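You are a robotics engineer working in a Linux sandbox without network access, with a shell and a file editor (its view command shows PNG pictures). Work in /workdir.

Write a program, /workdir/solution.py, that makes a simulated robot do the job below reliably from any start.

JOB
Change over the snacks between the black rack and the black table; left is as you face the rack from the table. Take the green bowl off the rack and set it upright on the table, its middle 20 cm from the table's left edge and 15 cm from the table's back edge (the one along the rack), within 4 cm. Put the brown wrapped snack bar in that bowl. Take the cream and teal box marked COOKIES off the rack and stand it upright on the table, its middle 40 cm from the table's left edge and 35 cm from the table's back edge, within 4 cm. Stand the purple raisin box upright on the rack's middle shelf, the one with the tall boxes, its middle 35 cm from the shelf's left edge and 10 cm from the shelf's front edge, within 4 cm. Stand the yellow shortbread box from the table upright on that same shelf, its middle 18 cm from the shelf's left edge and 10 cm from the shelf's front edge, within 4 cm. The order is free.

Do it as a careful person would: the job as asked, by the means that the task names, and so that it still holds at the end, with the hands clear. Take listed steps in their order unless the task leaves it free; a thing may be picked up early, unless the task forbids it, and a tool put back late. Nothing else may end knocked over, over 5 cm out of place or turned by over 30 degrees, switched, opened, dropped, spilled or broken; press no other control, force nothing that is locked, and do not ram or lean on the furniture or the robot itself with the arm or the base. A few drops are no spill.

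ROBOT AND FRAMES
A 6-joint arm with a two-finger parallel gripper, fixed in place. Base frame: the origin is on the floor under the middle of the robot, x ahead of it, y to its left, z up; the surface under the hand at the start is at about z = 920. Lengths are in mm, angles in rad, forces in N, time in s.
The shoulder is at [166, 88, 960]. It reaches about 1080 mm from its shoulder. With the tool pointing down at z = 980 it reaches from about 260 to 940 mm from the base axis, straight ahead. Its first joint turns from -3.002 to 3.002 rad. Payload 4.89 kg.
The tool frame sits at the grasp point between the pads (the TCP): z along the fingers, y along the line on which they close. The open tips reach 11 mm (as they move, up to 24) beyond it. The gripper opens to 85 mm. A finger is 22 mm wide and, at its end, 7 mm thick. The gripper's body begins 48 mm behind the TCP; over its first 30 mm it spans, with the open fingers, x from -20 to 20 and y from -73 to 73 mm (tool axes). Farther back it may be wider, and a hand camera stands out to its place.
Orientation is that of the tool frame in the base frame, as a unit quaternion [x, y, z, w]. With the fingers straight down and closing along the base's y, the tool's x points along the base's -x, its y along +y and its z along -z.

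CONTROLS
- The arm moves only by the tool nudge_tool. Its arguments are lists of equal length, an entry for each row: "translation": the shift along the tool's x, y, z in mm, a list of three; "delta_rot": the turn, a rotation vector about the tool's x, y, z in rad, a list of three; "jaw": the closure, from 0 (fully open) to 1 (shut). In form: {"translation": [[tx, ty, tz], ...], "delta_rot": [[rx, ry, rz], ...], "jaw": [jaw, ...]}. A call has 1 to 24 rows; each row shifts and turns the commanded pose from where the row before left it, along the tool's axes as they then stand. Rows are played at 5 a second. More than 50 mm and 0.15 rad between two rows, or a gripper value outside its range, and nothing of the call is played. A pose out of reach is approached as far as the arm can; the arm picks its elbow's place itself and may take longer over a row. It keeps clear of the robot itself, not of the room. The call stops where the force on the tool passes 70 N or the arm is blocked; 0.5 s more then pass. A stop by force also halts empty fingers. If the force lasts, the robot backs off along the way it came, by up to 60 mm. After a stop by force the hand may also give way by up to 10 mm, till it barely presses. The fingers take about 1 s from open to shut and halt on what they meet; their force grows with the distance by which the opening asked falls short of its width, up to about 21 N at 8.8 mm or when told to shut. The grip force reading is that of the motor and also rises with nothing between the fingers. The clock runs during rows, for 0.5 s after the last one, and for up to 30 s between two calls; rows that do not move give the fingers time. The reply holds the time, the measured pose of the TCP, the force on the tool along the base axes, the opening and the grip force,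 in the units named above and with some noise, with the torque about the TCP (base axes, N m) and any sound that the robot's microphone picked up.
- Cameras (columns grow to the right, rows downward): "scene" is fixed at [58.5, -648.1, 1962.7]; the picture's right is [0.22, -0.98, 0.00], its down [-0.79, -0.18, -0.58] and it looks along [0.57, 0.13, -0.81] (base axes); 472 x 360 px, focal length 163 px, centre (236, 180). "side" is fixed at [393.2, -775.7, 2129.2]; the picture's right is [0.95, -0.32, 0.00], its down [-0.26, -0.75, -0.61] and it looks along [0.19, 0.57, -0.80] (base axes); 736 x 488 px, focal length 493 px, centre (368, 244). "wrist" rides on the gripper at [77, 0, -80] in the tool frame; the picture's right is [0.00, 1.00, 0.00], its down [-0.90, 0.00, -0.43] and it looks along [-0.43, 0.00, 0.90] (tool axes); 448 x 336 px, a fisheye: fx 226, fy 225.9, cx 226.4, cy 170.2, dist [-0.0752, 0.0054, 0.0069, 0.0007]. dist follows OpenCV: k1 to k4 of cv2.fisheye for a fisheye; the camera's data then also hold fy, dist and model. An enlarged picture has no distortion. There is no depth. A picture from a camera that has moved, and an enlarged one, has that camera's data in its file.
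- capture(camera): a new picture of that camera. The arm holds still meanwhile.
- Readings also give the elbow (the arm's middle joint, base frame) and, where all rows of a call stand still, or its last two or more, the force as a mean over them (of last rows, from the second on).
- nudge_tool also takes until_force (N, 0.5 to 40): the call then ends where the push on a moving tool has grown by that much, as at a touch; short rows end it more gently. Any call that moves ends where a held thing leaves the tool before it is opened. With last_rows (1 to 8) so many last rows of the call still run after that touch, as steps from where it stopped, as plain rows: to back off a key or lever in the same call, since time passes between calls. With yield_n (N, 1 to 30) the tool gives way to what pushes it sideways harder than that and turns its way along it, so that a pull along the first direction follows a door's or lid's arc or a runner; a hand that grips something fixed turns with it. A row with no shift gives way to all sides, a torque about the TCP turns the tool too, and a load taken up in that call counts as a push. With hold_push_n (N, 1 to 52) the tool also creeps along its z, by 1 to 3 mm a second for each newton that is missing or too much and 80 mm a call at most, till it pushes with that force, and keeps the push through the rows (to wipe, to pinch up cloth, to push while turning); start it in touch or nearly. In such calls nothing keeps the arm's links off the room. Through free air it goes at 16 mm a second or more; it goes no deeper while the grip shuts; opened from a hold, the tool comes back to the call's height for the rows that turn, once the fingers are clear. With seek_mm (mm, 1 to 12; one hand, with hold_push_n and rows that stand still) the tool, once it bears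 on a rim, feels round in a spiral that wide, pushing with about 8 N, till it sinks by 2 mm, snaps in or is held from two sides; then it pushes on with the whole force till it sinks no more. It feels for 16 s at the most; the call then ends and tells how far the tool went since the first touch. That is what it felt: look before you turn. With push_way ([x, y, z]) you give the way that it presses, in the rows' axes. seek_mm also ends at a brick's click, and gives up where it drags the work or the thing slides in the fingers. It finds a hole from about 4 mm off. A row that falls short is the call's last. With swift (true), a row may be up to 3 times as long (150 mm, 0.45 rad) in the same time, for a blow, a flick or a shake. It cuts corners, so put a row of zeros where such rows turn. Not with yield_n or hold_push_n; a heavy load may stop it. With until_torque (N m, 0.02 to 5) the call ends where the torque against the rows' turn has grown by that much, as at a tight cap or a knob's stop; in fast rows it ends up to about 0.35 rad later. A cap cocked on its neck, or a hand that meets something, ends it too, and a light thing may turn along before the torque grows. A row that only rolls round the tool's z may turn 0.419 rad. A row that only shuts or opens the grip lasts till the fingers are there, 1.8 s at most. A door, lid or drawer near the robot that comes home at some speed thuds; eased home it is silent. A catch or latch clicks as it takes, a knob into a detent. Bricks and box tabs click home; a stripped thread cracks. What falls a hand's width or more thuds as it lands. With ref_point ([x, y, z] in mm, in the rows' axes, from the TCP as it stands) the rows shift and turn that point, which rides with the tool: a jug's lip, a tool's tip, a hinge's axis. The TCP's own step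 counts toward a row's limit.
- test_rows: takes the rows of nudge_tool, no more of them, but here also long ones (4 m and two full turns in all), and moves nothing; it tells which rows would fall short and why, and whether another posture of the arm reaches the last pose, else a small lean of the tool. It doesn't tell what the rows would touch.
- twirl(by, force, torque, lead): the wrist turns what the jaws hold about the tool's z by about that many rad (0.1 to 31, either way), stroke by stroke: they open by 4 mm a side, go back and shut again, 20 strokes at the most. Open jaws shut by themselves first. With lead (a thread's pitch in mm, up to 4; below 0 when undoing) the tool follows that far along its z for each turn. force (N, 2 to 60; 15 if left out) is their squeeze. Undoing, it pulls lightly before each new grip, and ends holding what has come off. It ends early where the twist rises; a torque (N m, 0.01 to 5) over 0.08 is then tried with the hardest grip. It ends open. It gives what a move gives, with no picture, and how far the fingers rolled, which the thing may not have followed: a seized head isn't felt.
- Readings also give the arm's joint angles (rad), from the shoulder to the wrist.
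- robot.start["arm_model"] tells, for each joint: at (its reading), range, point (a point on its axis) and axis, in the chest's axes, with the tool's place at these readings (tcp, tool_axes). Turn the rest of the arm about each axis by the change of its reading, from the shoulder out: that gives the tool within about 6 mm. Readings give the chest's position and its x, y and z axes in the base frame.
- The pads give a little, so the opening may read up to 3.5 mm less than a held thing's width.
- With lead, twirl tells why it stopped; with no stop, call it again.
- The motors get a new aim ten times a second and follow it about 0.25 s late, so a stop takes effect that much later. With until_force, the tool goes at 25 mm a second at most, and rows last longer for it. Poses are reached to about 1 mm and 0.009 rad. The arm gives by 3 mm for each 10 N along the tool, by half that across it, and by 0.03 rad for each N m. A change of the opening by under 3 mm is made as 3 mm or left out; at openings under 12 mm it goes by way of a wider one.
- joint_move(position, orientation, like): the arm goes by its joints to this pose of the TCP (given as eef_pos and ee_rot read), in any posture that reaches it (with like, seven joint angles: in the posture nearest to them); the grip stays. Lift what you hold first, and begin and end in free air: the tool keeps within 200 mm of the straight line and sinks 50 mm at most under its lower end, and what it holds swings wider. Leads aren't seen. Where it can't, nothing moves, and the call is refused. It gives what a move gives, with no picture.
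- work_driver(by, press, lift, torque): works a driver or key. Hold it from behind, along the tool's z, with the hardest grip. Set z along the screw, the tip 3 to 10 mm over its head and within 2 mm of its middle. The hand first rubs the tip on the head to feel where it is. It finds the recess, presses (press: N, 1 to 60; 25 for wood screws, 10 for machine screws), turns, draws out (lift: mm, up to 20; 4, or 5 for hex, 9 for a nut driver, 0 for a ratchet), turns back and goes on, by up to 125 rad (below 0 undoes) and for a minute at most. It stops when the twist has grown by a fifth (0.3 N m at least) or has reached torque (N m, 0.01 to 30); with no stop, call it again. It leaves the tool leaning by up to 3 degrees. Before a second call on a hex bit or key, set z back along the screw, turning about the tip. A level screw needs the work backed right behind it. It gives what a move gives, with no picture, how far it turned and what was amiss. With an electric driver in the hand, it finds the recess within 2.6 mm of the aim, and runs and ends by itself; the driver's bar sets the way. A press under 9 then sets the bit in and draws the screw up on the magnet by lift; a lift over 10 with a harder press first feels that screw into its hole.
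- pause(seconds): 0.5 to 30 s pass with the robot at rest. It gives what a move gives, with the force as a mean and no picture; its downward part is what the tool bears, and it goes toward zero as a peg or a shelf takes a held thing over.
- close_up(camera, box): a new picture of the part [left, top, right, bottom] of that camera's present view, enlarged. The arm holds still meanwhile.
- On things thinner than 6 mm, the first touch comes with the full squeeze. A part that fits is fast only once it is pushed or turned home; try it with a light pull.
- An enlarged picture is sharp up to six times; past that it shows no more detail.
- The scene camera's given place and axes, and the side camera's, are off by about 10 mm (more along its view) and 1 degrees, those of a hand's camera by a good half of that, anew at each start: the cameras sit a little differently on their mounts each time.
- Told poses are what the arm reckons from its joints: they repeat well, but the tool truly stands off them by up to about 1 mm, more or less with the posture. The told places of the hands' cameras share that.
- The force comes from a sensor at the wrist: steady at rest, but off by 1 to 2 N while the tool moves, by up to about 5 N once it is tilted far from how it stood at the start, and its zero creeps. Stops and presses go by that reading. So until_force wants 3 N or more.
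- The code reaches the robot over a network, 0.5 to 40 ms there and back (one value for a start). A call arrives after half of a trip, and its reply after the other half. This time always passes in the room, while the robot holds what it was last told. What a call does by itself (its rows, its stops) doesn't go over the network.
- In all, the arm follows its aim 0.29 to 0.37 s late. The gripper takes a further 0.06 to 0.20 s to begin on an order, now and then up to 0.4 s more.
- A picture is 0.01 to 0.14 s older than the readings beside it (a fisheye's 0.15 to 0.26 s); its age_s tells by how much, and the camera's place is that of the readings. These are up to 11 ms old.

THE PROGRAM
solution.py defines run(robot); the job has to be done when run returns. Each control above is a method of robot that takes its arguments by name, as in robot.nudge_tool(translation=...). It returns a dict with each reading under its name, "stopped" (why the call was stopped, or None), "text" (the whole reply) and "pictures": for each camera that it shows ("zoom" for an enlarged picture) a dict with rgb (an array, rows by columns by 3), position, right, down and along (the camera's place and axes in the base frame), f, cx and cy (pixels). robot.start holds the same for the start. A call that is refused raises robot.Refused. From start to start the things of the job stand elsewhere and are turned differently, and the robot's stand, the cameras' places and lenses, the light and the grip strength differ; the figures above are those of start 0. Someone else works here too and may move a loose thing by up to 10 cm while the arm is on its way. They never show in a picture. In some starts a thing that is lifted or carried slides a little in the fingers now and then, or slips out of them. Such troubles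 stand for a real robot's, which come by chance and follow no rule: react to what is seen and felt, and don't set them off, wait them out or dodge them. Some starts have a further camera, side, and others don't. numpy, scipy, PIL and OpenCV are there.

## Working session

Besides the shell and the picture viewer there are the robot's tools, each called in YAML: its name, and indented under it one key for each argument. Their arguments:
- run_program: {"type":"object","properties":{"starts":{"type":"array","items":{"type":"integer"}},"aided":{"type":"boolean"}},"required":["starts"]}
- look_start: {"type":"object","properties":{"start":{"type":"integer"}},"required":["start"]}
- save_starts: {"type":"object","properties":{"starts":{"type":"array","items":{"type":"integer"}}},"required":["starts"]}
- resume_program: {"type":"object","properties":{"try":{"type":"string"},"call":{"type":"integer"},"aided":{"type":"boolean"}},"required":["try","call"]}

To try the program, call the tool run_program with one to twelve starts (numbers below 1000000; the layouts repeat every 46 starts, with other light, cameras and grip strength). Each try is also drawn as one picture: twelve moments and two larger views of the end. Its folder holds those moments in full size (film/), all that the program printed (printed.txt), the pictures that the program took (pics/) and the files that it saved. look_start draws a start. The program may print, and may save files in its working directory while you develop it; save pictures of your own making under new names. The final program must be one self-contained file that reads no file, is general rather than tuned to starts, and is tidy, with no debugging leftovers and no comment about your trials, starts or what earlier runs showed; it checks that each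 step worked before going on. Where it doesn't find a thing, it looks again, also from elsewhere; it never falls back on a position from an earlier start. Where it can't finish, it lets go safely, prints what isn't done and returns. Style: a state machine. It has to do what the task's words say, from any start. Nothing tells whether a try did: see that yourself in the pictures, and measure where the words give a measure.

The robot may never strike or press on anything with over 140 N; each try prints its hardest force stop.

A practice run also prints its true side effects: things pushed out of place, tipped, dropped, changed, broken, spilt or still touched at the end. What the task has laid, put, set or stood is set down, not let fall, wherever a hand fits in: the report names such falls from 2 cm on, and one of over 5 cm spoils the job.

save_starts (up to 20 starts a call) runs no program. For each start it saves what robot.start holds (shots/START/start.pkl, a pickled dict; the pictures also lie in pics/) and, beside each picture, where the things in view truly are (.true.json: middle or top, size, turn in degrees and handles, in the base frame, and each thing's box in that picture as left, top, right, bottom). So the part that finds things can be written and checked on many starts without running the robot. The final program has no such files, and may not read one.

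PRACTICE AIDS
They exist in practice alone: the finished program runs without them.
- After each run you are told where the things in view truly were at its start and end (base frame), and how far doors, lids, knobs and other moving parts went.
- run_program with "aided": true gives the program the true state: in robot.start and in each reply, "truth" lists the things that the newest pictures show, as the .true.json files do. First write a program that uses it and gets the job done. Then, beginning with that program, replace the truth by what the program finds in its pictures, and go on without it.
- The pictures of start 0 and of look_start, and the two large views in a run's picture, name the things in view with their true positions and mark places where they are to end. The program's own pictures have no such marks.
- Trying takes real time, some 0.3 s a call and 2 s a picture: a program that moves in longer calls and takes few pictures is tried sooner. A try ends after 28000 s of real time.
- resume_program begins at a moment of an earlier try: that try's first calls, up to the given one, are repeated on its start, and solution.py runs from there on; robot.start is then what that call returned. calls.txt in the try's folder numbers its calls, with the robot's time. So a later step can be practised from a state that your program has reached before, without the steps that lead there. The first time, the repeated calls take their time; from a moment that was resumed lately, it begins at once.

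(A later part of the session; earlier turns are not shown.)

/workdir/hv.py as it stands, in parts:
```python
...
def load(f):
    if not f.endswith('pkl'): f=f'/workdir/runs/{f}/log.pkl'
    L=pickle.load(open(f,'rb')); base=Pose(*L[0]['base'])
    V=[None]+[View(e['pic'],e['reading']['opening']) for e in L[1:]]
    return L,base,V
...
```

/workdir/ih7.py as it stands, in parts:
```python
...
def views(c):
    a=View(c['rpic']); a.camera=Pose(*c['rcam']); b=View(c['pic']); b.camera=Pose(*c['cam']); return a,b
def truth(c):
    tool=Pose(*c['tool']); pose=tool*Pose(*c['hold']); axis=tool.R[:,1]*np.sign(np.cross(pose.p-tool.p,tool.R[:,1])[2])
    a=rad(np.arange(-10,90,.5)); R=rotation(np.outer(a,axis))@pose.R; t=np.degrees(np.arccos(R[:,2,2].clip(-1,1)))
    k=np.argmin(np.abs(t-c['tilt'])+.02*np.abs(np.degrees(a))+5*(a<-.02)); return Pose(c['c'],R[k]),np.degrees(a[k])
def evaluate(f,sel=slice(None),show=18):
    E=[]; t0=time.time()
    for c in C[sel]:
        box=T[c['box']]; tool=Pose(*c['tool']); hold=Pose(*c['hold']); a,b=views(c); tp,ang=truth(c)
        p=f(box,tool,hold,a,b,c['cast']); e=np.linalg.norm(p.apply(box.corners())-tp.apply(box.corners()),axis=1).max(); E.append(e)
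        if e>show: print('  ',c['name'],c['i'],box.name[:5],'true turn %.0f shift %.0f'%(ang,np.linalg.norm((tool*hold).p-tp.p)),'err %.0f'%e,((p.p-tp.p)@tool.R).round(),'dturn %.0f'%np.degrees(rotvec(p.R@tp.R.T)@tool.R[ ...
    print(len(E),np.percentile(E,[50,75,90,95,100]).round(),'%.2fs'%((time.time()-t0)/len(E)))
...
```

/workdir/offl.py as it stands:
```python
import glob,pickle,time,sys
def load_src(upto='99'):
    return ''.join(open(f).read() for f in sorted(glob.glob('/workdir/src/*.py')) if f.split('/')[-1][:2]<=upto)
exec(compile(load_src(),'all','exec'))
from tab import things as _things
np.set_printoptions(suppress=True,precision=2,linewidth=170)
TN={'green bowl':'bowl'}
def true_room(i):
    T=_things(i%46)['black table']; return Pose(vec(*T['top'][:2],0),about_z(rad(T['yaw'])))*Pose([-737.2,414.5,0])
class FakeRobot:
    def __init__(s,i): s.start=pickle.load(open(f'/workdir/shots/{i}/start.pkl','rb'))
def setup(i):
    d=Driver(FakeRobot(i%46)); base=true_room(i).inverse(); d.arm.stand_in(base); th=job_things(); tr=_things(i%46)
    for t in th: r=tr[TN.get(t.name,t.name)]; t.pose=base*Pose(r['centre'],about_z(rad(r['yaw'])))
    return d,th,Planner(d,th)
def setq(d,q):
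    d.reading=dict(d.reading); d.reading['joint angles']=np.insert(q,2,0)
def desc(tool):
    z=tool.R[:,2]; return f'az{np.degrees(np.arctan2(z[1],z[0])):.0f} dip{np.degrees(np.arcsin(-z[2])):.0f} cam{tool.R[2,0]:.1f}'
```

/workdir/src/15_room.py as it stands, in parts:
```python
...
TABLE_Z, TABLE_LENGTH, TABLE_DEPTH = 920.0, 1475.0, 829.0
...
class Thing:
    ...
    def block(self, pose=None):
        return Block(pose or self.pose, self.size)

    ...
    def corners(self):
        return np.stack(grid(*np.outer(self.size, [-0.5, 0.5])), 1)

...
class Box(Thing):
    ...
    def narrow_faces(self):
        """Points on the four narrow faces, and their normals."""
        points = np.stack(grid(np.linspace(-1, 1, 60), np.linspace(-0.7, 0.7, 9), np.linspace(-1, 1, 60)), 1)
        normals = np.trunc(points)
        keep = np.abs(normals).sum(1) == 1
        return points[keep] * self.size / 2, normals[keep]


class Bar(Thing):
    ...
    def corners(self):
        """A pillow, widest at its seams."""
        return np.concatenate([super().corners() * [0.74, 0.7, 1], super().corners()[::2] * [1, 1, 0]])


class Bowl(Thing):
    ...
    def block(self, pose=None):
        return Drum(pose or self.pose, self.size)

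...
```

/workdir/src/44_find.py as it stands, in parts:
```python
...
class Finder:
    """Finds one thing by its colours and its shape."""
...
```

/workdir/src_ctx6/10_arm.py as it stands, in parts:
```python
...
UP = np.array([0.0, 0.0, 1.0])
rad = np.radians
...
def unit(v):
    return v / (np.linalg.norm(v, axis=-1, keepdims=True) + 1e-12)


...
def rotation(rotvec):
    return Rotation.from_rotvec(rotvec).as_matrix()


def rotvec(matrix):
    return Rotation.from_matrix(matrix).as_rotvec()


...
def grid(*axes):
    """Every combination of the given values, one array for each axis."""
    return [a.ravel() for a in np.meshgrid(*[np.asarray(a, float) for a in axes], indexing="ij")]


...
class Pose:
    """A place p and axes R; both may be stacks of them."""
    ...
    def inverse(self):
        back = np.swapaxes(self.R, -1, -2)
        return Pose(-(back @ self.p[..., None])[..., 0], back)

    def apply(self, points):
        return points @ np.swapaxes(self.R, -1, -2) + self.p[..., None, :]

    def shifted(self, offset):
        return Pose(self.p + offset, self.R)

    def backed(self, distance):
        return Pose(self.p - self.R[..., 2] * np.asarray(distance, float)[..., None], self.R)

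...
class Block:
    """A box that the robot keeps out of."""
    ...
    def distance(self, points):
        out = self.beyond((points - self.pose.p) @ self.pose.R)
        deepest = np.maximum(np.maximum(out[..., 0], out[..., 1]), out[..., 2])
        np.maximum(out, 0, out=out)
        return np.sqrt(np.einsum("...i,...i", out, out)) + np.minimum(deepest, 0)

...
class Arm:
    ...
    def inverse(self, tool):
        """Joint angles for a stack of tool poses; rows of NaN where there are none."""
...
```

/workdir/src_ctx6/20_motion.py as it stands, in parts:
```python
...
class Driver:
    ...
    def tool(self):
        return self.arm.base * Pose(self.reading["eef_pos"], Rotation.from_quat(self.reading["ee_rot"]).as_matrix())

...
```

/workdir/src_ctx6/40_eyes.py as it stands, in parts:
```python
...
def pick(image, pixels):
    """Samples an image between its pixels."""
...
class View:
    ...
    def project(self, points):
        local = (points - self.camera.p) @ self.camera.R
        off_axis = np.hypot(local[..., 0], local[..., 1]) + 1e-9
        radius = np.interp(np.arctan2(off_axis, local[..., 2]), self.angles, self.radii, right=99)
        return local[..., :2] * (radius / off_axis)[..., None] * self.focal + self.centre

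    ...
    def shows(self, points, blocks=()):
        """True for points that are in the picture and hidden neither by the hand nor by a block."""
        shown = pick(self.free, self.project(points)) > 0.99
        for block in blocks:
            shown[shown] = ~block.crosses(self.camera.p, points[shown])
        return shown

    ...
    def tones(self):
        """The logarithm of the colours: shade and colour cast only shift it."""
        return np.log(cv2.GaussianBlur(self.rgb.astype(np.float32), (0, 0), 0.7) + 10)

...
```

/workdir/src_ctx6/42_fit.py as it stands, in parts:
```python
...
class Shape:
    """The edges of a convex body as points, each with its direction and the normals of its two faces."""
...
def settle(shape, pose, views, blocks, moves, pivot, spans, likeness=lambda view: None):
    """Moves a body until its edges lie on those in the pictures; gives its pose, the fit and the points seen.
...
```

```bash
cd /workdir; time python ih7.py; cat src/42_fit.py src/44_find.py
```

```text
   start0 30 cooki true turn 7 shift 7 err 19 [-7. -0. -3.] dturn -7
   start0 31 cooki true turn 45 shift 40 err 19 [ -6.   0. -16.] dturn 2
   start0 32 cooki true turn 45 shift 40 err 136 [ 60.   2. -31.] dturn 41
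   start0 33 cooki true turn 46 shift 41 err 60 [19. -2.  0.] dturn -24
   start0 34 cooki true turn 40 shift 37 err 146 [ 70.   7. -36.] dturn 41
   start0 35 cooki true turn 44 shift 39 err 143 [ 62.  -1. -32.] dturn 44
   start1023 21 cooki true turn 30 shift 30 err 29 [-11.   3.  -9.] dturn -8
   start1023 39 short true turn 13 shift 12 err 30 [-9. -0. -7.] dturn -13
   start111 20 cooki true turn 9 shift 8 err 24 [-8.  1. -1.] dturn -9
   start111 21 cooki true turn 15 shift 13 err 40 [-13.   1.   0.] dturn -15
   start111 73 short true turn 24 shift 20 err 31 [ -9.   4. -10.] dturn -12
   start111 112 short true turn 36 shift 30 err 28 [-10.   4.  -7.] dturn -10
   start111 113 short true turn 35 shift 30 err 37 [-13.   3. -11.] dturn -13
   start2 20 cooki true turn 7 shift 7 err 19 [-6.  0. -4.] dturn -7
   start4 39 cooki true turn 40 shift 43 err 30 [-14.  -1.  -2.] dturn -9
   start4 40 cooki true turn 41 shift 44 err 64 [-28.  -2.  -6.] dturn -20
   start4 55 short true turn 8 shift 11 err 23 [  4.   1. -11.] dturn 8
142 [  5.   9.  19.  31. 146.] 0.79s


# ----------------------------------------------------------------------------
# Fitting shapes to pictures
# ----------------------------------------------------------------------------
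class Shape:
    """The edges of a convex body as points, each with its direction and the normals of its two faces."""

    def __init__(self, corners, spacing):
        hull, rows = ConvexHull(corners), []
        for face, others in enumerate(hull.neighbors):
            for k, other in enumerate(others):
                normals = hull.equations[[face, other], :3]
                if face < other and normals[0] @ normals[1] < 0.999:
                    a, b = corners[np.delete(hull.simplices[face], k)]
                    count = max(round(np.linalg.norm(b - a) / spacing), 1)
                    rows += [(a + (b - a) * (i + 0.5) / count, unit(b - a), *normals) for i in range(count)]
        self.points, self.along, self.first, self.second = np.array(rows).transpose(1, 0, 2)
        self.crease = (self.first * self.second).sum(1) < 0.3

    def seen_from(self, eye, pose):
        """The edges of the posed body (or a stack of them) as an eye sees them.

        out is the way across an edge that shows as a turn of 1 rad; rim marks the silhouette.
        """
        sight = self.points - pose.inverse().apply(eye[None])
        first, second = (sight * self.first).sum(-1) < 0, (sight * self.second).sum(-1) < 0
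        out = unit(np.cross(self.along, sight)) * np.linalg.norm(sight, axis=-1, keepdims=True)
        out *= np.sign((out * (self.first + self.second)).sum(-1, keepdims=True))
        turned = Pose(0 * pose.p, pose.R)
        return Options(points=pose.apply(self.points), out=turned.apply(out), rim=first ^ second,
                       along=turned.apply(self.along), seen=(first ^ second) | (first & second & self.crease))


def edge_profiles(view, edges, reach, likeness):
    """For each edge point and each offset across it, in pixels, how much the picture looks like that edge."""
    offsets = np.arange(-reach - 6, reach + 7) / view.focal[0]
    across = edges.points[:, None] + offsets[:, None] * edges.out[:, None]
    length = edges.along * np.maximum(np.linalg.norm(edges.out, axis=1, keepdims=True) / view.focal[0], 1)
    pixels = view.project(across + np.multiply.outer([-4, -2, 0, 2, 4], length)[:, :, None])
    step = np.linalg.norm(np.gradient(pick(view.tones, pixels).mean(0), axis=1), axis=-1)
    profile = step / (step + 0.035)
    if likeness is not None:
        like = uniform_filter1d(pick(likeness, pixels[2]), 5, axis=1)
        profile += 0.7 * edges.rim[:, None] * np.maximum(np.roll(like, 3, 1) - np.roll(like, -3, 1), -0.3)
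    return np.where(pick(view.free, pixels[2]) > 0.99, profile, 0.3)[:, 6:-6]


def settle(shape, pose, views, blocks, moves, pivot, spans, likeness=lambda view: None):
    """Moves a body until its edges lie on those in the pictures; gives its pose, the fit and the points seen.

    moves are the ways in which it is free, each a shift and a turn about the pivot, to be taken by up to each span.
    """
    steps = np.stack(grid(*[np.linspace(-1, 1, 13 if len(moves) > 2 else 25)] * len(moves)), 1)
    fit, count = 0.0, 0
    for span in spans:
        total, count = np.zeros(len(steps)), 0
        for view in views:
            edges = shape.seen_from(view.camera.p, pose)
            edges = edges[edges.seen & view.shows(edges.points, blocks)]
            if len(edges.points) < 6:
                continue
            shifts = moves[:, None, :3] + np.cross(moves[:, None, 3:], edges.points - pivot)
            gains = span * view.focal[0] * (shifts * edges.out).sum(-1) / (edges.out ** 2).sum(-1)
            reach = int(min(np.abs(gains).sum(0).max(), 70)) + 2
            profiles = edge_profiles(view, edges, reach, likeness(view))
            slack = int(np.median(np.abs(gains).max(0)) / 12) * 2 + 1
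            profiles = (profiles + maximum_filter1d(profiles, slack, axis=1)) / 2
            rows = np.broadcast_to(np.arange(len(profiles)), (len(steps), len(profiles)))
            total += pick(profiles.astype(np.float32), np.stack([steps @ gains + reach, rows], -1)).sum(1)
            count += len(profiles)
        if count == 0:
            break
        best = np.argmax(total / count - 0.002 * (steps ** 2).sum(1))
        move, fit = span * steps[best] @ moves, total[best] / count
        pose = Pose(pivot + move[:3], rotation(move[3:])) * pose.shifted(-pivot)
        pivot = pivot + move[:3]
    return pose, fit, count


def level_moves(radius):
    """The ways in which a body is free on a level top: the turn moves points at that radius as far as a shift."""
    return np.array([[1, 0, 0, 0, 0, 0], [0, 1, 0, 0, 0, 0], [0, 0, 0, 0, 0, 1 / radius]], float)


# ----------------------------------------------------------------------------
# Finding the things
# ----------------------------------------------------------------------------
TOPS = {TABLE_Z: ((25, 900), (-TABLE_DEPTH + 25, -15)), SHELF_Z: ((-40, 620), (SHELF_FRONT + 10, 450))}
SCREENS = [SHELF] + RACK[1:2] + RACK[3:]


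def places_on(top, spacing):
    x, y = grid(*[np.arange(*limits, spacing) for limits in TOPS[top]])
    return np.stack([x, y, 0 * x + top], 1)


def places_near(point, radius):
    places = places_on(top_under(point), 12)
    return places[np.linalg.norm((places - point)[:, :2], axis=1) < radius]


def top_tones(view, top):
    """The tones of the table's or the shelf's top in a view."""
    places = places_on(top, 18)
    return pick(view.tones, view.project(places[view.shows(places, SCREENS)]))


def unlike_best(poses, score, yaws=None):
    """The four poses that score best, leaving out those that are much like a better one."""
    found, yaws = [], 0 * score if yaws is None else yaws
    for _ in range(4):
        best = np.argmax(score)
        found.append(poses[best])
        apart = np.linalg.norm(poses.p - poses.p[best], axis=1) + 70 * np.abs(wrap(yaws - yaws[best], np.pi))
        score = np.where(apart < 30, -9, score)
    return found


class Finder:
    """Finds one thing by its colours and its shape."""

    def __init__(self, thing, cast):
        self.thing, self.cast, self.maps = thing, cast, {}
        self.fine, self.rough = Shape(thing.corners(), 7), Shape(thing.corners(), 35)
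        self.inside = np.stack(grid(*np.outer(thing.size, [-0.36, -0.12, 0.12, 0.36])), 1)
        self.inside = self.inside[::3] * ([0.75, 0.75, 1] if isinstance(thing, Bowl) else 1)

    def colours(self, view, top):
        """Two maps of a view: where it has the thing's own hues, and where it looks like the thing at all."""
        if (view, top) not in self.maps:
            tones = view.tones - self.cast
            chroma = tones[..., ::2] - tones[..., 1:2]
            white, slack = view.burnt.min(-1), 0.03 + 0.2 * isinstance(self.thing, Box) * view.burnt.max(-1)
            hued = 0.15 * self.thing.pale * white
            for hue in self.thing.hues:
                along, across = chroma @ unit(hue), chroma @ unit(hue[::-1] * [1, -1])
                strength = np.clip(along / np.linalg.norm(hue) * 3.3 - 0.5, 0, 1)
                hued = np.maximum(hued, strength * np.exp(-(across / (slack + 0.22 * np.abs(along))) ** 2))
            ground = top_tones(view, top)
            level = np.median(ground if len(ground) > 40 else view.tones[view.free > 0])
            pale = np.clip((view.tones.mean(-1) - level - 0.12) / 0.35, 0, 1)
            pale *= np.maximum(np.exp(-(np.linalg.norm(chroma - [0, -0.03], axis=-1) / 0.19) ** 4), white)
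            self.maps[view, top] = np.dstack([hued, np.maximum(hued, self.thing.pale * pale)]).astype(np.float32)
        return self.maps[view, top]

    def coverage(self, points, views, top, blocks, wanted=None):
        """The two colour maps, averaged over the last axis of the points where views show them, and how much that is."""
        total, weight = np.zeros((*points(views[0]).shape[:-2], 2)), 0
        for view in views:
            shown = view.shows(points(view), blocks) & (True if wanted is None else wanted(view))
            values = pick(self.colours(view, top), view.project(points(view)))
            total, weight = total + (values * shown[..., None]).mean(-2), weight + shown.mean(-1)
        return total / (weight[..., None] + 0.05), weight

    def silhouette(self, poses, views, top, blocks):
        """How well poses part the thing's colours from the rest; and the share of its own hues within."""
        inside = poses.apply(self.inside)
        within, weight = self.coverage(lambda view: inside, views, top, blocks)
        edges = {view: self.rough.seen_from(view.camera.p, poses) for view in views}
        rings = {view: e.points + 12 * unit(e.out) for view, e in edges.items()}
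        around, _ = self.coverage(rings.get, views, top, blocks, lambda view: edges[view].rim)
        return (within[..., 1] - 0.6 * around[..., 1]) * np.minimum(weight / 0.6, 1), within[..., 0]

    def guesses(self, places, attitude, views, blocks):
        """A few unlike poses over the places that the colours speak for."""
        top, height = places[0, 2], np.abs(attitude[2]) @ self.thing.size
        columns = places[:, None] + np.outer([0.15, 0.4, 0.65, 0.9], UP * height)
        within, weight = self.coverage(lambda view: columns, views, top, blocks)
        ring = places[:, None] + heading(rad(np.arange(0, 360, 60))) * 0.8 * self.thing.size.max()
        score = within[:, 1] + 0.3 * within[:, 0] - 0.5 * self.coverage(lambda view: ring, views, top, blocks)[0][:, 1]
        places = places[np.argsort(-score * np.minimum(weight, 1))[:220]]
        index, yaw = grid(range(len(places)), [0] if isinstance(self.thing, Bowl) else rad(np.arange(0, 180, 15)))
        poses = Pose(places[index.astype(int)] + UP * height / 2, about_z(yaw) @ attitude)
        score, hued = self.silhouette(poses, views, top, blocks)
        return unlike_best(poses, score + np.minimum(hued, 0.12), yaw)

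    def likeness(self, top):
        return lambda view: self.colours(view, top)[..., 1].copy()

    def fit_edges(self, pose, views, blocks, spans=(18, 7, 2.5)):
        moves = level_moves(self.thing.size[0] / 2)[:2 if isinstance(self.thing, Bowl) else 3]
        return settle(self.fine, pose, views, blocks, moves, pose.p, spans, self.likeness(top_under(pose.p)))

    def refine(self, pose, views, blocks):
        """The pose with its edges fitted, and its merit: how well edges and colours agree with it."""
        pose, fit, count = self.fit_edges(pose, views, blocks)
        score, hued = self.silhouette(pose, views, top_under(pose.p), blocks)
        return pose, (fit + score) * np.interp(count, [0, 60], [0.6, 1]) - 3 * max(0.08 - hued, 0)
real	1m52.825s
user	1m55.865s
sys	0m4.031s
```

```bash
cd /workdir; cat src/20_motion.py; cat ed.py
```

```text
# ----------------------------------------------------------------------------
# Paths
# ----------------------------------------------------------------------------
class Trouble(Exception):
    """A step did not work out; the job looks again and goes on from what it sees."""


class Space:
    """What a move has to keep clear of, with the hand as it is for that move."""

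    def __init__(self, arm, blocks, opening, load=None, load_blocks=None):
        self.arm, self.blocks, self.opening, self.load, self.load_blocks = arm, blocks, opening, load, load_blocks

    def gaps(self, q):
        return self.arm.clearance(q, self.opening, self.blocks, self.load, self.load_blocks)

    def gaps_at(self, tools):
        return self.gaps(self.arm.inverse(tools))

    def straight(self, a, b):
        """Joint angles along the straight way between two tool poses, or None."""
        steps = max(np.linalg.norm(b.p - a.p) / 8, np.linalg.norm(rotvec(b.R @ a.R.T)) / 0.025)
        path = self.arm.inverse(a.towards(b, np.linspace(0, 1, int(steps) + 2)))
        return path if np.abs(np.diff(path, axis=0)).max() < 0.2 else None

    @staticmethod
    def by_joints(a, b):
        return np.linspace(a, b, int(np.abs((b - a) * JOINT_LEVERS).sum() / 14) + 2)

    def _passable(self, q, ends, margin):
        """True for postures that keep the margin, which shrinks near the route's ends to what there is."""
        wanted = np.full(len(q), margin)
        for end, gap in zip(*ends):
            wanted = np.minimum(wanted, gap - 2 + 0.04 * np.abs((q - end) * JOINT_LEVERS).sum(1))
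        fine = self.arm.within_range(q) | (np.abs(q - ends[0][0]).max(1) < 0.3)
        if self.load is not None:
            fine &= self._carried_well(self.arm.forward(q), self.arm.forward(ends[0]))
        fine[fine] = self.gaps(q[fine]) >= wanted[fine]
        return fine

    def _carried_well(self, tools, ends):
        """True where the load leans no more than at the route's ends, and is not out over the floor."""
        leans = np.arccos(np.clip(tools.R[:, 2] @ ends.R[:, 2].T, -1, 1)).sum(1)
        middle = self.load.mean(0, keepdims=True)
        left = min(ends.apply(middle)[:, 0, 0].min() - 10, 70)
        return (leans < np.arccos(min(ends.R[0, 2] @ ends.R[1, 2], 1)) + 0.24) & (tools.apply(middle)[:, 0, 0] > left)

    def _leg(self, a, b, ends, margin):
        """A clear way from a to b by the joints or in a straight line, or None."""
        for way in (lambda: self.by_joints(a, b), lambda: self.straight(self.arm.forward(a), self.arm.forward(b))):
            path = way()
            if path is not None and np.abs(path[[0, -1]] - [a, b]).max() < 0.05:
                if self._passable(path[::5], ends, margin).all() and self._passable(path, ends, margin).all():
                    return path
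        return None

    def _stations(self, start, goal, count, rng):
        """Postures to pass through: round both ends, and between them."""
        a, b = self.arm.forward(start), self.arm.forward(goal)
        share = np.clip(rng.uniform(-0.4, 1.4, count), 0, 1)
        tools = a.towards(b, share)
        spread = rng.uniform(0.1, 1, (count, 1))
        offset = rng.normal([0, -110, 20], [150, 130, 110], (count, 3)) * spread
        turn = rng.normal(0, 1.1, count) * spread[:, 0] ** 1.5
        turn[::5] = rng.uniform(-np.pi, np.pi, len(turn[::5]))
        q = self.arm.inverse(Pose(tools.p + offset, about_z(turn) @ tools.R))
        if self.load is None:
            blend = start + share[:, None] * (goal - start) + rng.normal(0, 0.45, (count, 6)) * spread
            folded = blend.copy()
            folded[:, 1:4] = FOLDED[1:4] + rng.normal(0, 0.3, (count, 3))
            q = np.concatenate([q, blend, folded[::2]])
        return rng.permutation(q[self.arm.within_range(q)])

    def _chain(self, nodes, ends, margin):
        """A chain of clear legs from the first node to the second by way of neighbours, or None."""
        cost = cdist(nodes * JOINT_LEVERS, nodes * JOINT_LEVERS)
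        rank = cost.argsort(1).argsort(1)
        rank[:2] //= 4
        i, j = np.nonzero(np.triu(np.minimum(rank, rank.T) <= 12, 1))
        clear = self._passable((nodes[i] + nodes[j]) / 2, ends, margin)
        graph, checked = np.zeros_like(cost), set()
        graph[i[clear], j[clear]] = cost[i[clear], j[clear]]
        for _ in range(120):
            before = dijkstra(graph, directed=False, indices=1, return_predecessors=True)[1]
            if before[0] < 0:
                break
            chain = [0]
            while chain[-1] != 1:
                chain.append(before[chain[-1]])
            for i, j in zip(chain, chain[1:]):
                if (i, j) not in checked and self._leg(nodes[i], nodes[j], ends, margin) is None:
                    graph[i, j] = graph[j, i] = 0
                    break
                checked.add((i, j))
            else:
                return nodes[chain]
        return None

    def route(self, start, goal, margin=24.0):
        """A short, clear path between two postures, or None."""
        ends = np.array([start, goal]), self.gaps(np.array([start, goal]))
        direct = self._leg(start, goal, ends, margin)
        if direct is not None:
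            return direct
        rng = np.random.default_rng(1)
        for count, margin in ((150, margin), (500, margin * 0.75), (1000, margin * 0.5)):
            stations = self._stations(start, goal, count * 6, rng)[:count * 4]
            chain = self._chain(np.concatenate([ends[0], stations[self._passable(stations, ends, margin)][:count]]),
                                ends, margin)
            if chain is not None:
                return self._cut_short(chain, ends, margin)
        return None

    def _cut_short(self, chain, ends, margin):
        legs, at = [], 0
        while at < len(chain) - 1:
            for ahead in range(len(chain) - 1, at, -1):
                leg = self._leg(chain[at], chain[ahead], ends, margin)
                if leg is not None:
                    legs.append(leg)
                    at = ahead
                    break
        return np.concatenate(legs)


class Driver:
    """Sends moves to the robot and keeps its last reading, in the arm's working frame."""

    def __init__(self, robot):
        self.robot, self.reading, self.arm = robot, robot.start, Arm(robot.start)
        self.jaw, self.give = 0.0, None

    @property
    def tool(self):
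        return self.arm.base * Pose(self.reading["eef_pos"], Rotation.from_quat(self.reading["ee_rot"]).as_matrix())

    @property
    def joints(self):
        return np.delete(np.array(self.reading["joint angles"], float), 2)

    @property
    def opening(self):
        return self.reading["opening"]

    @property
    def grip(self):
        return self.reading["grasp_force"]

    @property
    def force(self):
        return self.arm.base.R @ self.reading["wrist_force"]

    def play(self, tools, jaws=None, **options):
        """Goes through up to 24 tool poses; tells why the call was stopped, if it was."""
        now = self.tool
        before = Pose(np.concatenate([[now.p], tools.p[:-1]]), np.concatenate([[now.R], tools.R[:-1]]))
        steps = before.inverse() * tools
        jaws = np.full(len(tools.p), self.jaw) if jaws is None else np.asarray(jaws, float)
        self.reading = self.robot.nudge_tool(translation=steps.p.tolist(), delta_rot=rotvec(steps.R).tolist(),
                                             jaw=jaws.tolist(), **options)
        self.jaw = float(jaws[-1])
        return self.reading["stopped"]

    def rest(self):
        """Lets the arm and its readings settle."""
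        self.reading = self.robot.pause(seconds=0.5)

    def set_opening(self, opening, rows=1):
        """Moves the fingers, gently if there are several rows for it."""
        jaw = float(np.clip(1 - opening / FULL_OPENING, 0, 1))
        for _ in range(3):
            ramp = np.linspace(np.clip(1 - self.opening / FULL_OPENING, 0, 1), jaw, rows + 1)[1:]
            if not self.play(self.tool.towards(self.tool, np.zeros(rows + 2)), [*ramp, jaw, jaw]):
                break

    def gauge_grip(self):
        """Learns how far the fingers give for each newton, from the force with which they shut on nothing."""
        self.set_opening(0)
        self.give = 5.7 / np.clip(self.grip, 12, 60) + 0.1
        self.set_opening(FULL_OPENING)

    def squeeze(self, touch, force):
        """Shuts the fingers with a given force on a thing that they touch at a given opening."""
        for _ in range(3):
            asked = touch - force * self.give
            self.set_opening(touch + 4.5)
            self.set_opening(asked)
            if abs(self.grip - force) < 0.35 * force or self.grip < 1.5:
                break
            touch = asked + self.grip * self.give

    def line(self, tool, step, **options):
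        """Goes straight to a tool pose, by about step mm a row."""
        start = self.tool
        rows = int(max(np.linalg.norm(tool.p - start.p), 250 * np.linalg.norm(rotvec(tool.R @ start.R.T))) / step) + 1
        for part in np.array_split(np.arange(1, rows + 1), (rows + 23) // 24):
            stopped = self.play(start.towards(tool, part / rows), **options)
            if stopped:
                return stopped
        return None

    def follow(self, path, pace):
        """Plays a path of postures with soft starts and ends; pace is a share of the top speed."""
        tools = self.arm.forward(path)
        shifts = np.linalg.norm(np.diff(tools.p, axis=0), axis=1)
        turns = np.linalg.norm(rotvec(tools.R[1:] @ np.swapaxes(tools.R[:-1], 1, 2)), axis=1)
        effort = np.maximum.reduce([shifts / 44, turns / 0.13, np.abs(np.diff(path, axis=0)).max(1) / 0.15])
        along = np.concatenate([[0], np.cumsum(effort / np.broadcast_to(pace, len(path))[1:] + 1e-9)])
        calls = int(along[-1] / 20.5) + 1
        for call in range(calls):
            length = along[-1] / calls
            rows = int(np.ceil(length)) + 3
            speed = np.minimum(np.minimum(np.arange(1, rows + 1), np.arange(rows, 0, -1)) / 4, 1)
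            marks = length * (call + np.cumsum(speed) / speed.sum())
            leg = self.arm.forward(np.stack([np.interp(marks, along, column) for column in path.T], 1))
            stopped = self.play(leg) or self.short_of(leg[-1])
            if stopped:
                if "held thing" not in stopped:
                    self.note_stuck(path)
                return stopped
        return None

    def short_of(self, tool):
        error = self.tool.inverse() * tool
        return "the arm fell short" if np.linalg.norm(error.p) > 12 or np.linalg.norm(rotvec(error.R)) > 0.07 else None

    def note_stuck(self, path):
        """Marks the posture just ahead on a path, so that later plans keep away from it."""
        away = np.abs((path - self.joints) * JOINT_LEVERS).sum(1)
        here = np.argmin(away)
        self.arm.stuck_at.append(path[here + np.argmin(np.abs(away[here:] - 100))])
def sub(f,a,b):
    f='/workdir/src/'+f; s=open(f).read(); assert s.count(a)==1,(f,a,s.count(a)); open(f,'w').write(s.replace(a,b))
def between(f,a,b,new):
    f='/workdir/src/'+f; s=open(f).read(); i=s.index(a); j=s.index(b,i); open(f,'w').write(s[:i]+new+s[j:])
```

```bash
cd /workdir; cat > ih8.py <<'E'
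from ih7 import *
from functools import partial
import json
for kw in json.loads(sys.argv[1]):
    print(kw); evaluate(partial(est,**kw),show=25)
E
export OMP_NUM_THREADS=1 OPENBLAS_NUM_THREADS=1
(python ih8.py '[{"W":0.15},{"W":0.0}]' > o1.txt &
python ih8.py '[{"W":0.15,"LK":0},{"W":0.4,"LK":0}]' > o2.txt; wait); cat o1.txt o2.txt
```

```text
{'W': 0.15}
   start0 32 cooki true turn 45 shift 40 err 47 [ 44.   0. -14.] dturn -0
   start0 35 cooki true turn 44 shift 39 err 59 [-16.   4. -11.] dturn -22
   start0 74 short true turn 0 shift 2 err 148 [ 19.  -0. -47.] dturn 89
   start111 21 cooki true turn 15 shift 13 err 40 [-13.   1.   0.] dturn -15
   start111 73 short true turn 24 shift 20 err 31 [ -9.   4. -10.] dturn -12
   start111 112 short true turn 36 shift 30 err 28 [-10.   4.  -7.] dturn -10
   start111 113 short true turn 35 shift 30 err 37 [-13.   3. -11.] dturn -13
   start4 39 cooki true turn 40 shift 43 err 30 [-14.  -1.  -2.] dturn -9
142 [  5.   8.  15.  27. 148.] 1.00s
{'W': 0.0}
   start0 35 cooki true turn 44 shift 39 err 59 [-16.   4. -11.] dturn -22
   start0 74 short true turn 0 shift 2 err 148 [ 19.  -0. -47.] dturn 89
   start105 29 cooki true turn 0 shift 1 err 188 [51. -1. -1.] dturn 85
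   start111 73 short true turn 24 shift 20 err 31 [ -9.   4. -10.] dturn -12
   start111 112 short true turn 36 shift 30 err 28 [-10.   4.  -7.] dturn -10
   start111 113 short true turn 35 shift 30 err 37 [-13.   3. -11.] dturn -13
   start4 39 cooki true turn 40 shift 43 err 30 [-14.  -1.  -2.] dturn -9
   start4 47 cooki true turn 0 shift 0 err 206 [ 61.   0. -10.] dturn 90
142 [  5.   8.  14.  27. 206.] 0.91s
{'W': 0.15, 'LK': 0}
   start0 32 cooki true turn 45 shift 40 err 57 [ 50.   2. -17.] dturn 3
   start0 33 cooki true turn 46 shift 41 err 67 [ 51.   1. -12.] dturn -10
   start0 35 cooki true turn 44 shift 39 err 67 [ 50.   0. -10.] dturn -10
   start0 101 short true turn 16 shift 13 err 27 [-9.  1. -7.] dturn -11
   start1023 21 cooki true turn 30 shift 30 err 34 [32.  1.  4.] dturn -1
   start1023 38 short true turn 13 shift 11 err 29 [-8. -0. -7.] dturn -13
   start111 65 short true turn 38 shift 33 err 59 [-21.   1. -18.] dturn -21
   start111 88 short true turn 32 shift 26 err 38 [-13.   2. -12.] dturn -14
   start111 89 short true turn 32 shift 26 err 40 [-13.   2. -13.] dturn -15
   start111 112 short true turn 36 shift 30 err 40 [-14.   2. -12.] dturn -15
   start111 113 short true turn 35 shift 30 err 34 [-12.   3. -11.] dturn -12
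   start2 21 cooki true turn 18 shift 15 err 45 [-15.   0.  -5.] dturn -18
   start2 22 cooki true turn 18 shift 16 err 25 [-10.   2.  -4.] dturn -9
   start4 40 cooki true turn 41 shift 44 err 25 [-12.   2.  -1.] dturn -8
142 [ 4. 11. 23. 38. 67.] 0.84s
{'W': 0.4, 'LK': 0}
   start0 32 cooki true turn 45 shift 40 err 63 [ 50.   2. -11.] dturn -7
   start0 33 cooki true turn 46 shift 41 err 67 [ 51.   1. -12.] dturn -10
   start0 35 cooki true turn 44 shift 39 err 67 [ 50.   0. -10.] dturn -10
   start0 36 cooki true turn 47 shift 41 err 37 [ 26.  -1. -11.] dturn 6
   start0 101 short true turn 16 shift 13 err 27 [-9.  1. -7.] dturn -11
   start0 102 short true turn 16 shift 13 err 37 [-11.   0.  -7.] dturn -16
   start1023 21 cooki true turn 30 shift 30 err 34 [32.  1.  4.] dturn -1
   start1023 38 short true turn 13 shift 11 err 26 [-2.  2. -2.] dturn -16
   start1023 39 short true turn 13 shift 12 err 30 [-9. -0. -7.] dturn -13
   start111 22 cooki true turn 33 shift 31 err 37 [-15.   2.  -6.] dturn -11
   start111 23 cooki true turn 33 shift 31 err 42 [-17.   1.  -8.] dturn -13
   start111 65 short true turn 38 shift 33 err 86 [-30.   2. -15.] dturn -37
   start111 88 short true turn 32 shift 26 err 70 [-22.   1. -13.] dturn -32
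   start111 89 short true turn 32 shift 26 err 70 [-22.   1. -13.] dturn -32
   start111 107 short true turn 17 shift 14 err 38 [-11.   1.  -9.] dturn -17
   start111 112 short true turn 36 shift 30 err 80 [-26.   1. -14.] dturn -35
   start111 113 short true turn 35 shift 30 err 79 [-26.   1. -14.] dturn -35
   start2 21 cooki true turn 18 shift 15 err 45 [-15.   0.  -5.] dturn -18
   start2 22 cooki true turn 18 shift 16 err 25 [-10.   2.  -4.] dturn -9
   start2 59 short true turn 13 shift 10 err 29 [-7.  0. -8.] dturn -13
   start4 40 cooki true turn 41 shift 44 err 25 [-12.   2.  -1.] dturn -8
142 [ 5. 13. 33. 62. 86.] 0.85s
```

```bash
cd /workdir; cat > ih9.py <<'E'
from ih7 import *
def cands(box,tool,hold,before,view,cast,turns=range(0,66,13),drops=(0,18,36,54),first=14):
        likeness = Finder(box, cast).likeness(TABLE_Z)
        shape, palm = Shape(box.corners() * [1, 1 - 3 / box.width, 1], 7), Block(tool * Pose([0, 0, -100]), [60, 150, 100])
        pose, axis = tool * hold, tool.R[:, 1]
        faces, normals = box.narrow_faces()
        def looks(view, pose):
            points = pose.apply(faces)
            facing = (unit(view.camera.p - points) * (normals @ pose.R.T)).sum(1) > 0.2
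            return pick(cv2.GaussianBlur(view.tones.min(-1), (0, 0), 2), view.project(points)), facing & view.shows(points)
        old, was_shown = looks(before, before.camera * view.camera.inverse() * pose)
        moves, found = np.kron(np.diag([1, 1 / 110]), tool.R.T), []
        sg=np.sign(np.cross(pose.p - tool.p, axis)[2])
        for turn, drop in zip(*grid(rad(turns) * sg, drops)):
            guess = Pose(tool.p - UP * drop, rotation(axis * turn)) * pose.shifted(-tool.p)
            for span in (first if turn or drop else 6, 7, 3):
                for free, span in (([0, 2, 4], span), ([1, 3, 5], 2)):
                    guess, fit, count = settle(shape, guess, [view], [palm], moves[free], tool.p, [span], likeness)
            for option in [guess] if found else [pose, guess]:
                new, shown = looks(view, option)
                both = shown & was_shown
                alike = np.corrcoef(old[both], new[both])[0, 1] if both.sum() > 40 else 0.2
                slide=(option*hold.inverse()).p-tool.p
                found.append(dict(fit=fit,alike=alike,count=count,inside=box.block(option).distance(tool.backed(-8).p),turn=np.degrees(rotvec(option.R@pose.R.T)@axis*sg),slide=slide,p=option.p,R=option.R))
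        return found
if __name__=='__main__':
    k=int(sys.argv[1]); out={}
    for n,c in list(enumerate(C))[k::2]:
        box=T[c['box']]; tool=Pose(*c['tool']); hold=Pose(*c['hold']); a,b=views(c); tp,ang=truth(c)
        F=cands(box,tool,hold,a,b,c['cast'])
        for f in F: f['err']=np.linalg.norm(Pose(f['p'],f['R']).apply(box.corners())-tp.apply(box.corners()),axis=1).max()
        out[n]=dict(F=F,name=c['name'],i=c['i'],box=c['box'],ang=ang,tslide=(tp*hold.inverse()).p-tool.p)
    pickle.dump(out,open('ihc%d.pkl'%k,'wb'))
E
export OMP_NUM_THREADS=1 OPENBLAS_NUM_THREADS=1
python ih9.py 0 & python ih9.py 1; wait
cat > ih10.py <<'E'
import pickle,numpy as np,itertools
np.set_printoptions(suppress=True,precision=1,linewidth=200)
D={**pickle.load(open('ihc0.pkl','rb')),**pickle.load(open('ihc1.pkl','rb'))}
def ev(W,pt,ps,show=0,th=0.):
    E=[]
    for n,d in sorted(D.items()):
        F=[f for k,f in enumerate(d['F']) if k==0 or (f['count']>15 and f['inside']<12 and -12<f['turn']<68)]
        s=[f['fit']+W*max(f['alike']-th,0)-pt*abs(f['turn'])-ps*np.linalg.norm(f['slide']) for f in F]
        f=F[int(np.argmax(s))]; E.append(f['err'])
        if show and f['err']>show:
            b=min(F,key=lambda f:f['err']); print(d['name'],d['i'],d['box'],'ang %.0f'%d['ang'],d['tslide'],'| chosen err %.0f turn %.0f fit %.2f al %.2f'%(f['err'],f['turn'],f['fit'],f['alike']),f['slide'],'| best err %.0f fit %.2f al %.2f'%(b['err'],b['fit'],b['alike']))
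    return np.array(E)
if __name__=='__main__':
    print('oracle',np.percentile([min(f['err'] for f in d['F']) for d in D.values()],[50,75,90,95,100]))
    R=[]
    for W,pt,ps,th in itertools.product([0,.1,.2,.4,.8],[0,.0005,.001],[0,.001,.002,.004],[0,.6,.8]):
        E=ev(W,pt,ps,th=th); R.append((np.sqrt((E**2).mean()).round(1),W,pt,ps,th,np.percentile(E,[50,75,90,95,100])))
    R.sort(key=lambda r:r[0])
    for r in R[:14]: print(*r)
    ev(*R[0][1:4],show=20,th=R[0][4])
E
python ih10.py
```

```text
oracle [ 3.3  4.7  6.7  8.4 12.2]
10.0 0 0 0.001 0 [ 4.7  7.6 13.2 18.9 58.6]
10.0 0 0 0.001 0.6 [ 4.7  7.6 13.2 18.9 58.6]
10.0 0 0 0.001 0.8 [ 4.7  7.6 13.2 18.9 58.6]
10.0 0 0 0.002 0 [ 4.8  7.9 13.2 18.9 58.6]
10.0 0 0 0.002 0.6 [ 4.8  7.9 13.2 18.9 58.6]
10.0 0 0 0.002 0.8 [ 4.8  7.9 13.2 18.9 58.6]
10.0 0 0.0005 0.001 0 [ 4.8  7.9 13.2 18.9 58.6]
10.0 0 0.0005 0.001 0.6 [ 4.8  7.9 13.2 18.9 58.6]
10.0 0 0.0005 0.001 0.8 [ 4.8  7.9 13.2 18.9 58.6]
10.0 0.1 0 0 0.6 [ 4.5  7.6 13.2 18.9 58.6]
10.0 0.1 0 0 0.8 [ 4.5  7.6 13.2 18.9 58.6]
10.0 0.1 0 0.001 0.6 [ 4.6  7.6 13.2 18.9 58.6]
10.0 0.1 0 0.001 0.8 [ 4.6  7.6 13.2 18.9 58.6]
10.0 0.1 0 0.002 0.6 [ 4.7  7.9 13.2 18.9 58.6]
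start0 35 cookie box ang 44 [-3.  -8.3  5.2] | chosen err 59 turn 22 fit 0.71 al -0.42 [5.6 9.2 7. ] | best err 11 fit 0.53 al -0.68
start111 20 cookie box ang 9 [ 1.7 -0.5  2.5] | chosen err 24 turn 0 fit 1.16 al 0.87 [0. 0. 0.] | best err 4 fit 1.13 al 0.85
start111 73 shortbread box ang 24 [ 5.7 -4.  -0.3] | chosen err 31 turn 12 fit 1.28 al 0.38 [1.2 1.5 4.5] | best err 12 fit 1.10 al 0.07
start111 112 shortbread box ang 36 [ 8.7 -0.8 -1.8] | chosen err 28 turn 26 fit 1.34 al -0.02 [4.5 1.5 4. ] | best err 11 fit 1.22 al -0.11
start111 113 shortbread box ang 35 [ 7.3 -4.1 -1.6] | chosen err 37 turn 22 fit 1.18 al -0.17 [ 1.8 -0.2  6.9] | best err 10 fit 1.08 al -0.23
start4 39 cookie box ang 40 [ 2.5 -1.7  0.8] | chosen err 30 turn 31 fit 1.03 al 0.03 [-0.8 -0.5  8. ] | best err 8 fit 0.72 al -0.24
start4 40 cookie box ang 41 [-1.  -2.8  1.6] | chosen err 20 turn 35 fit 0.99 al -0.31 [-0.3 -1.5  6. ] | best err 7 fit 0.73 al -0.29
```

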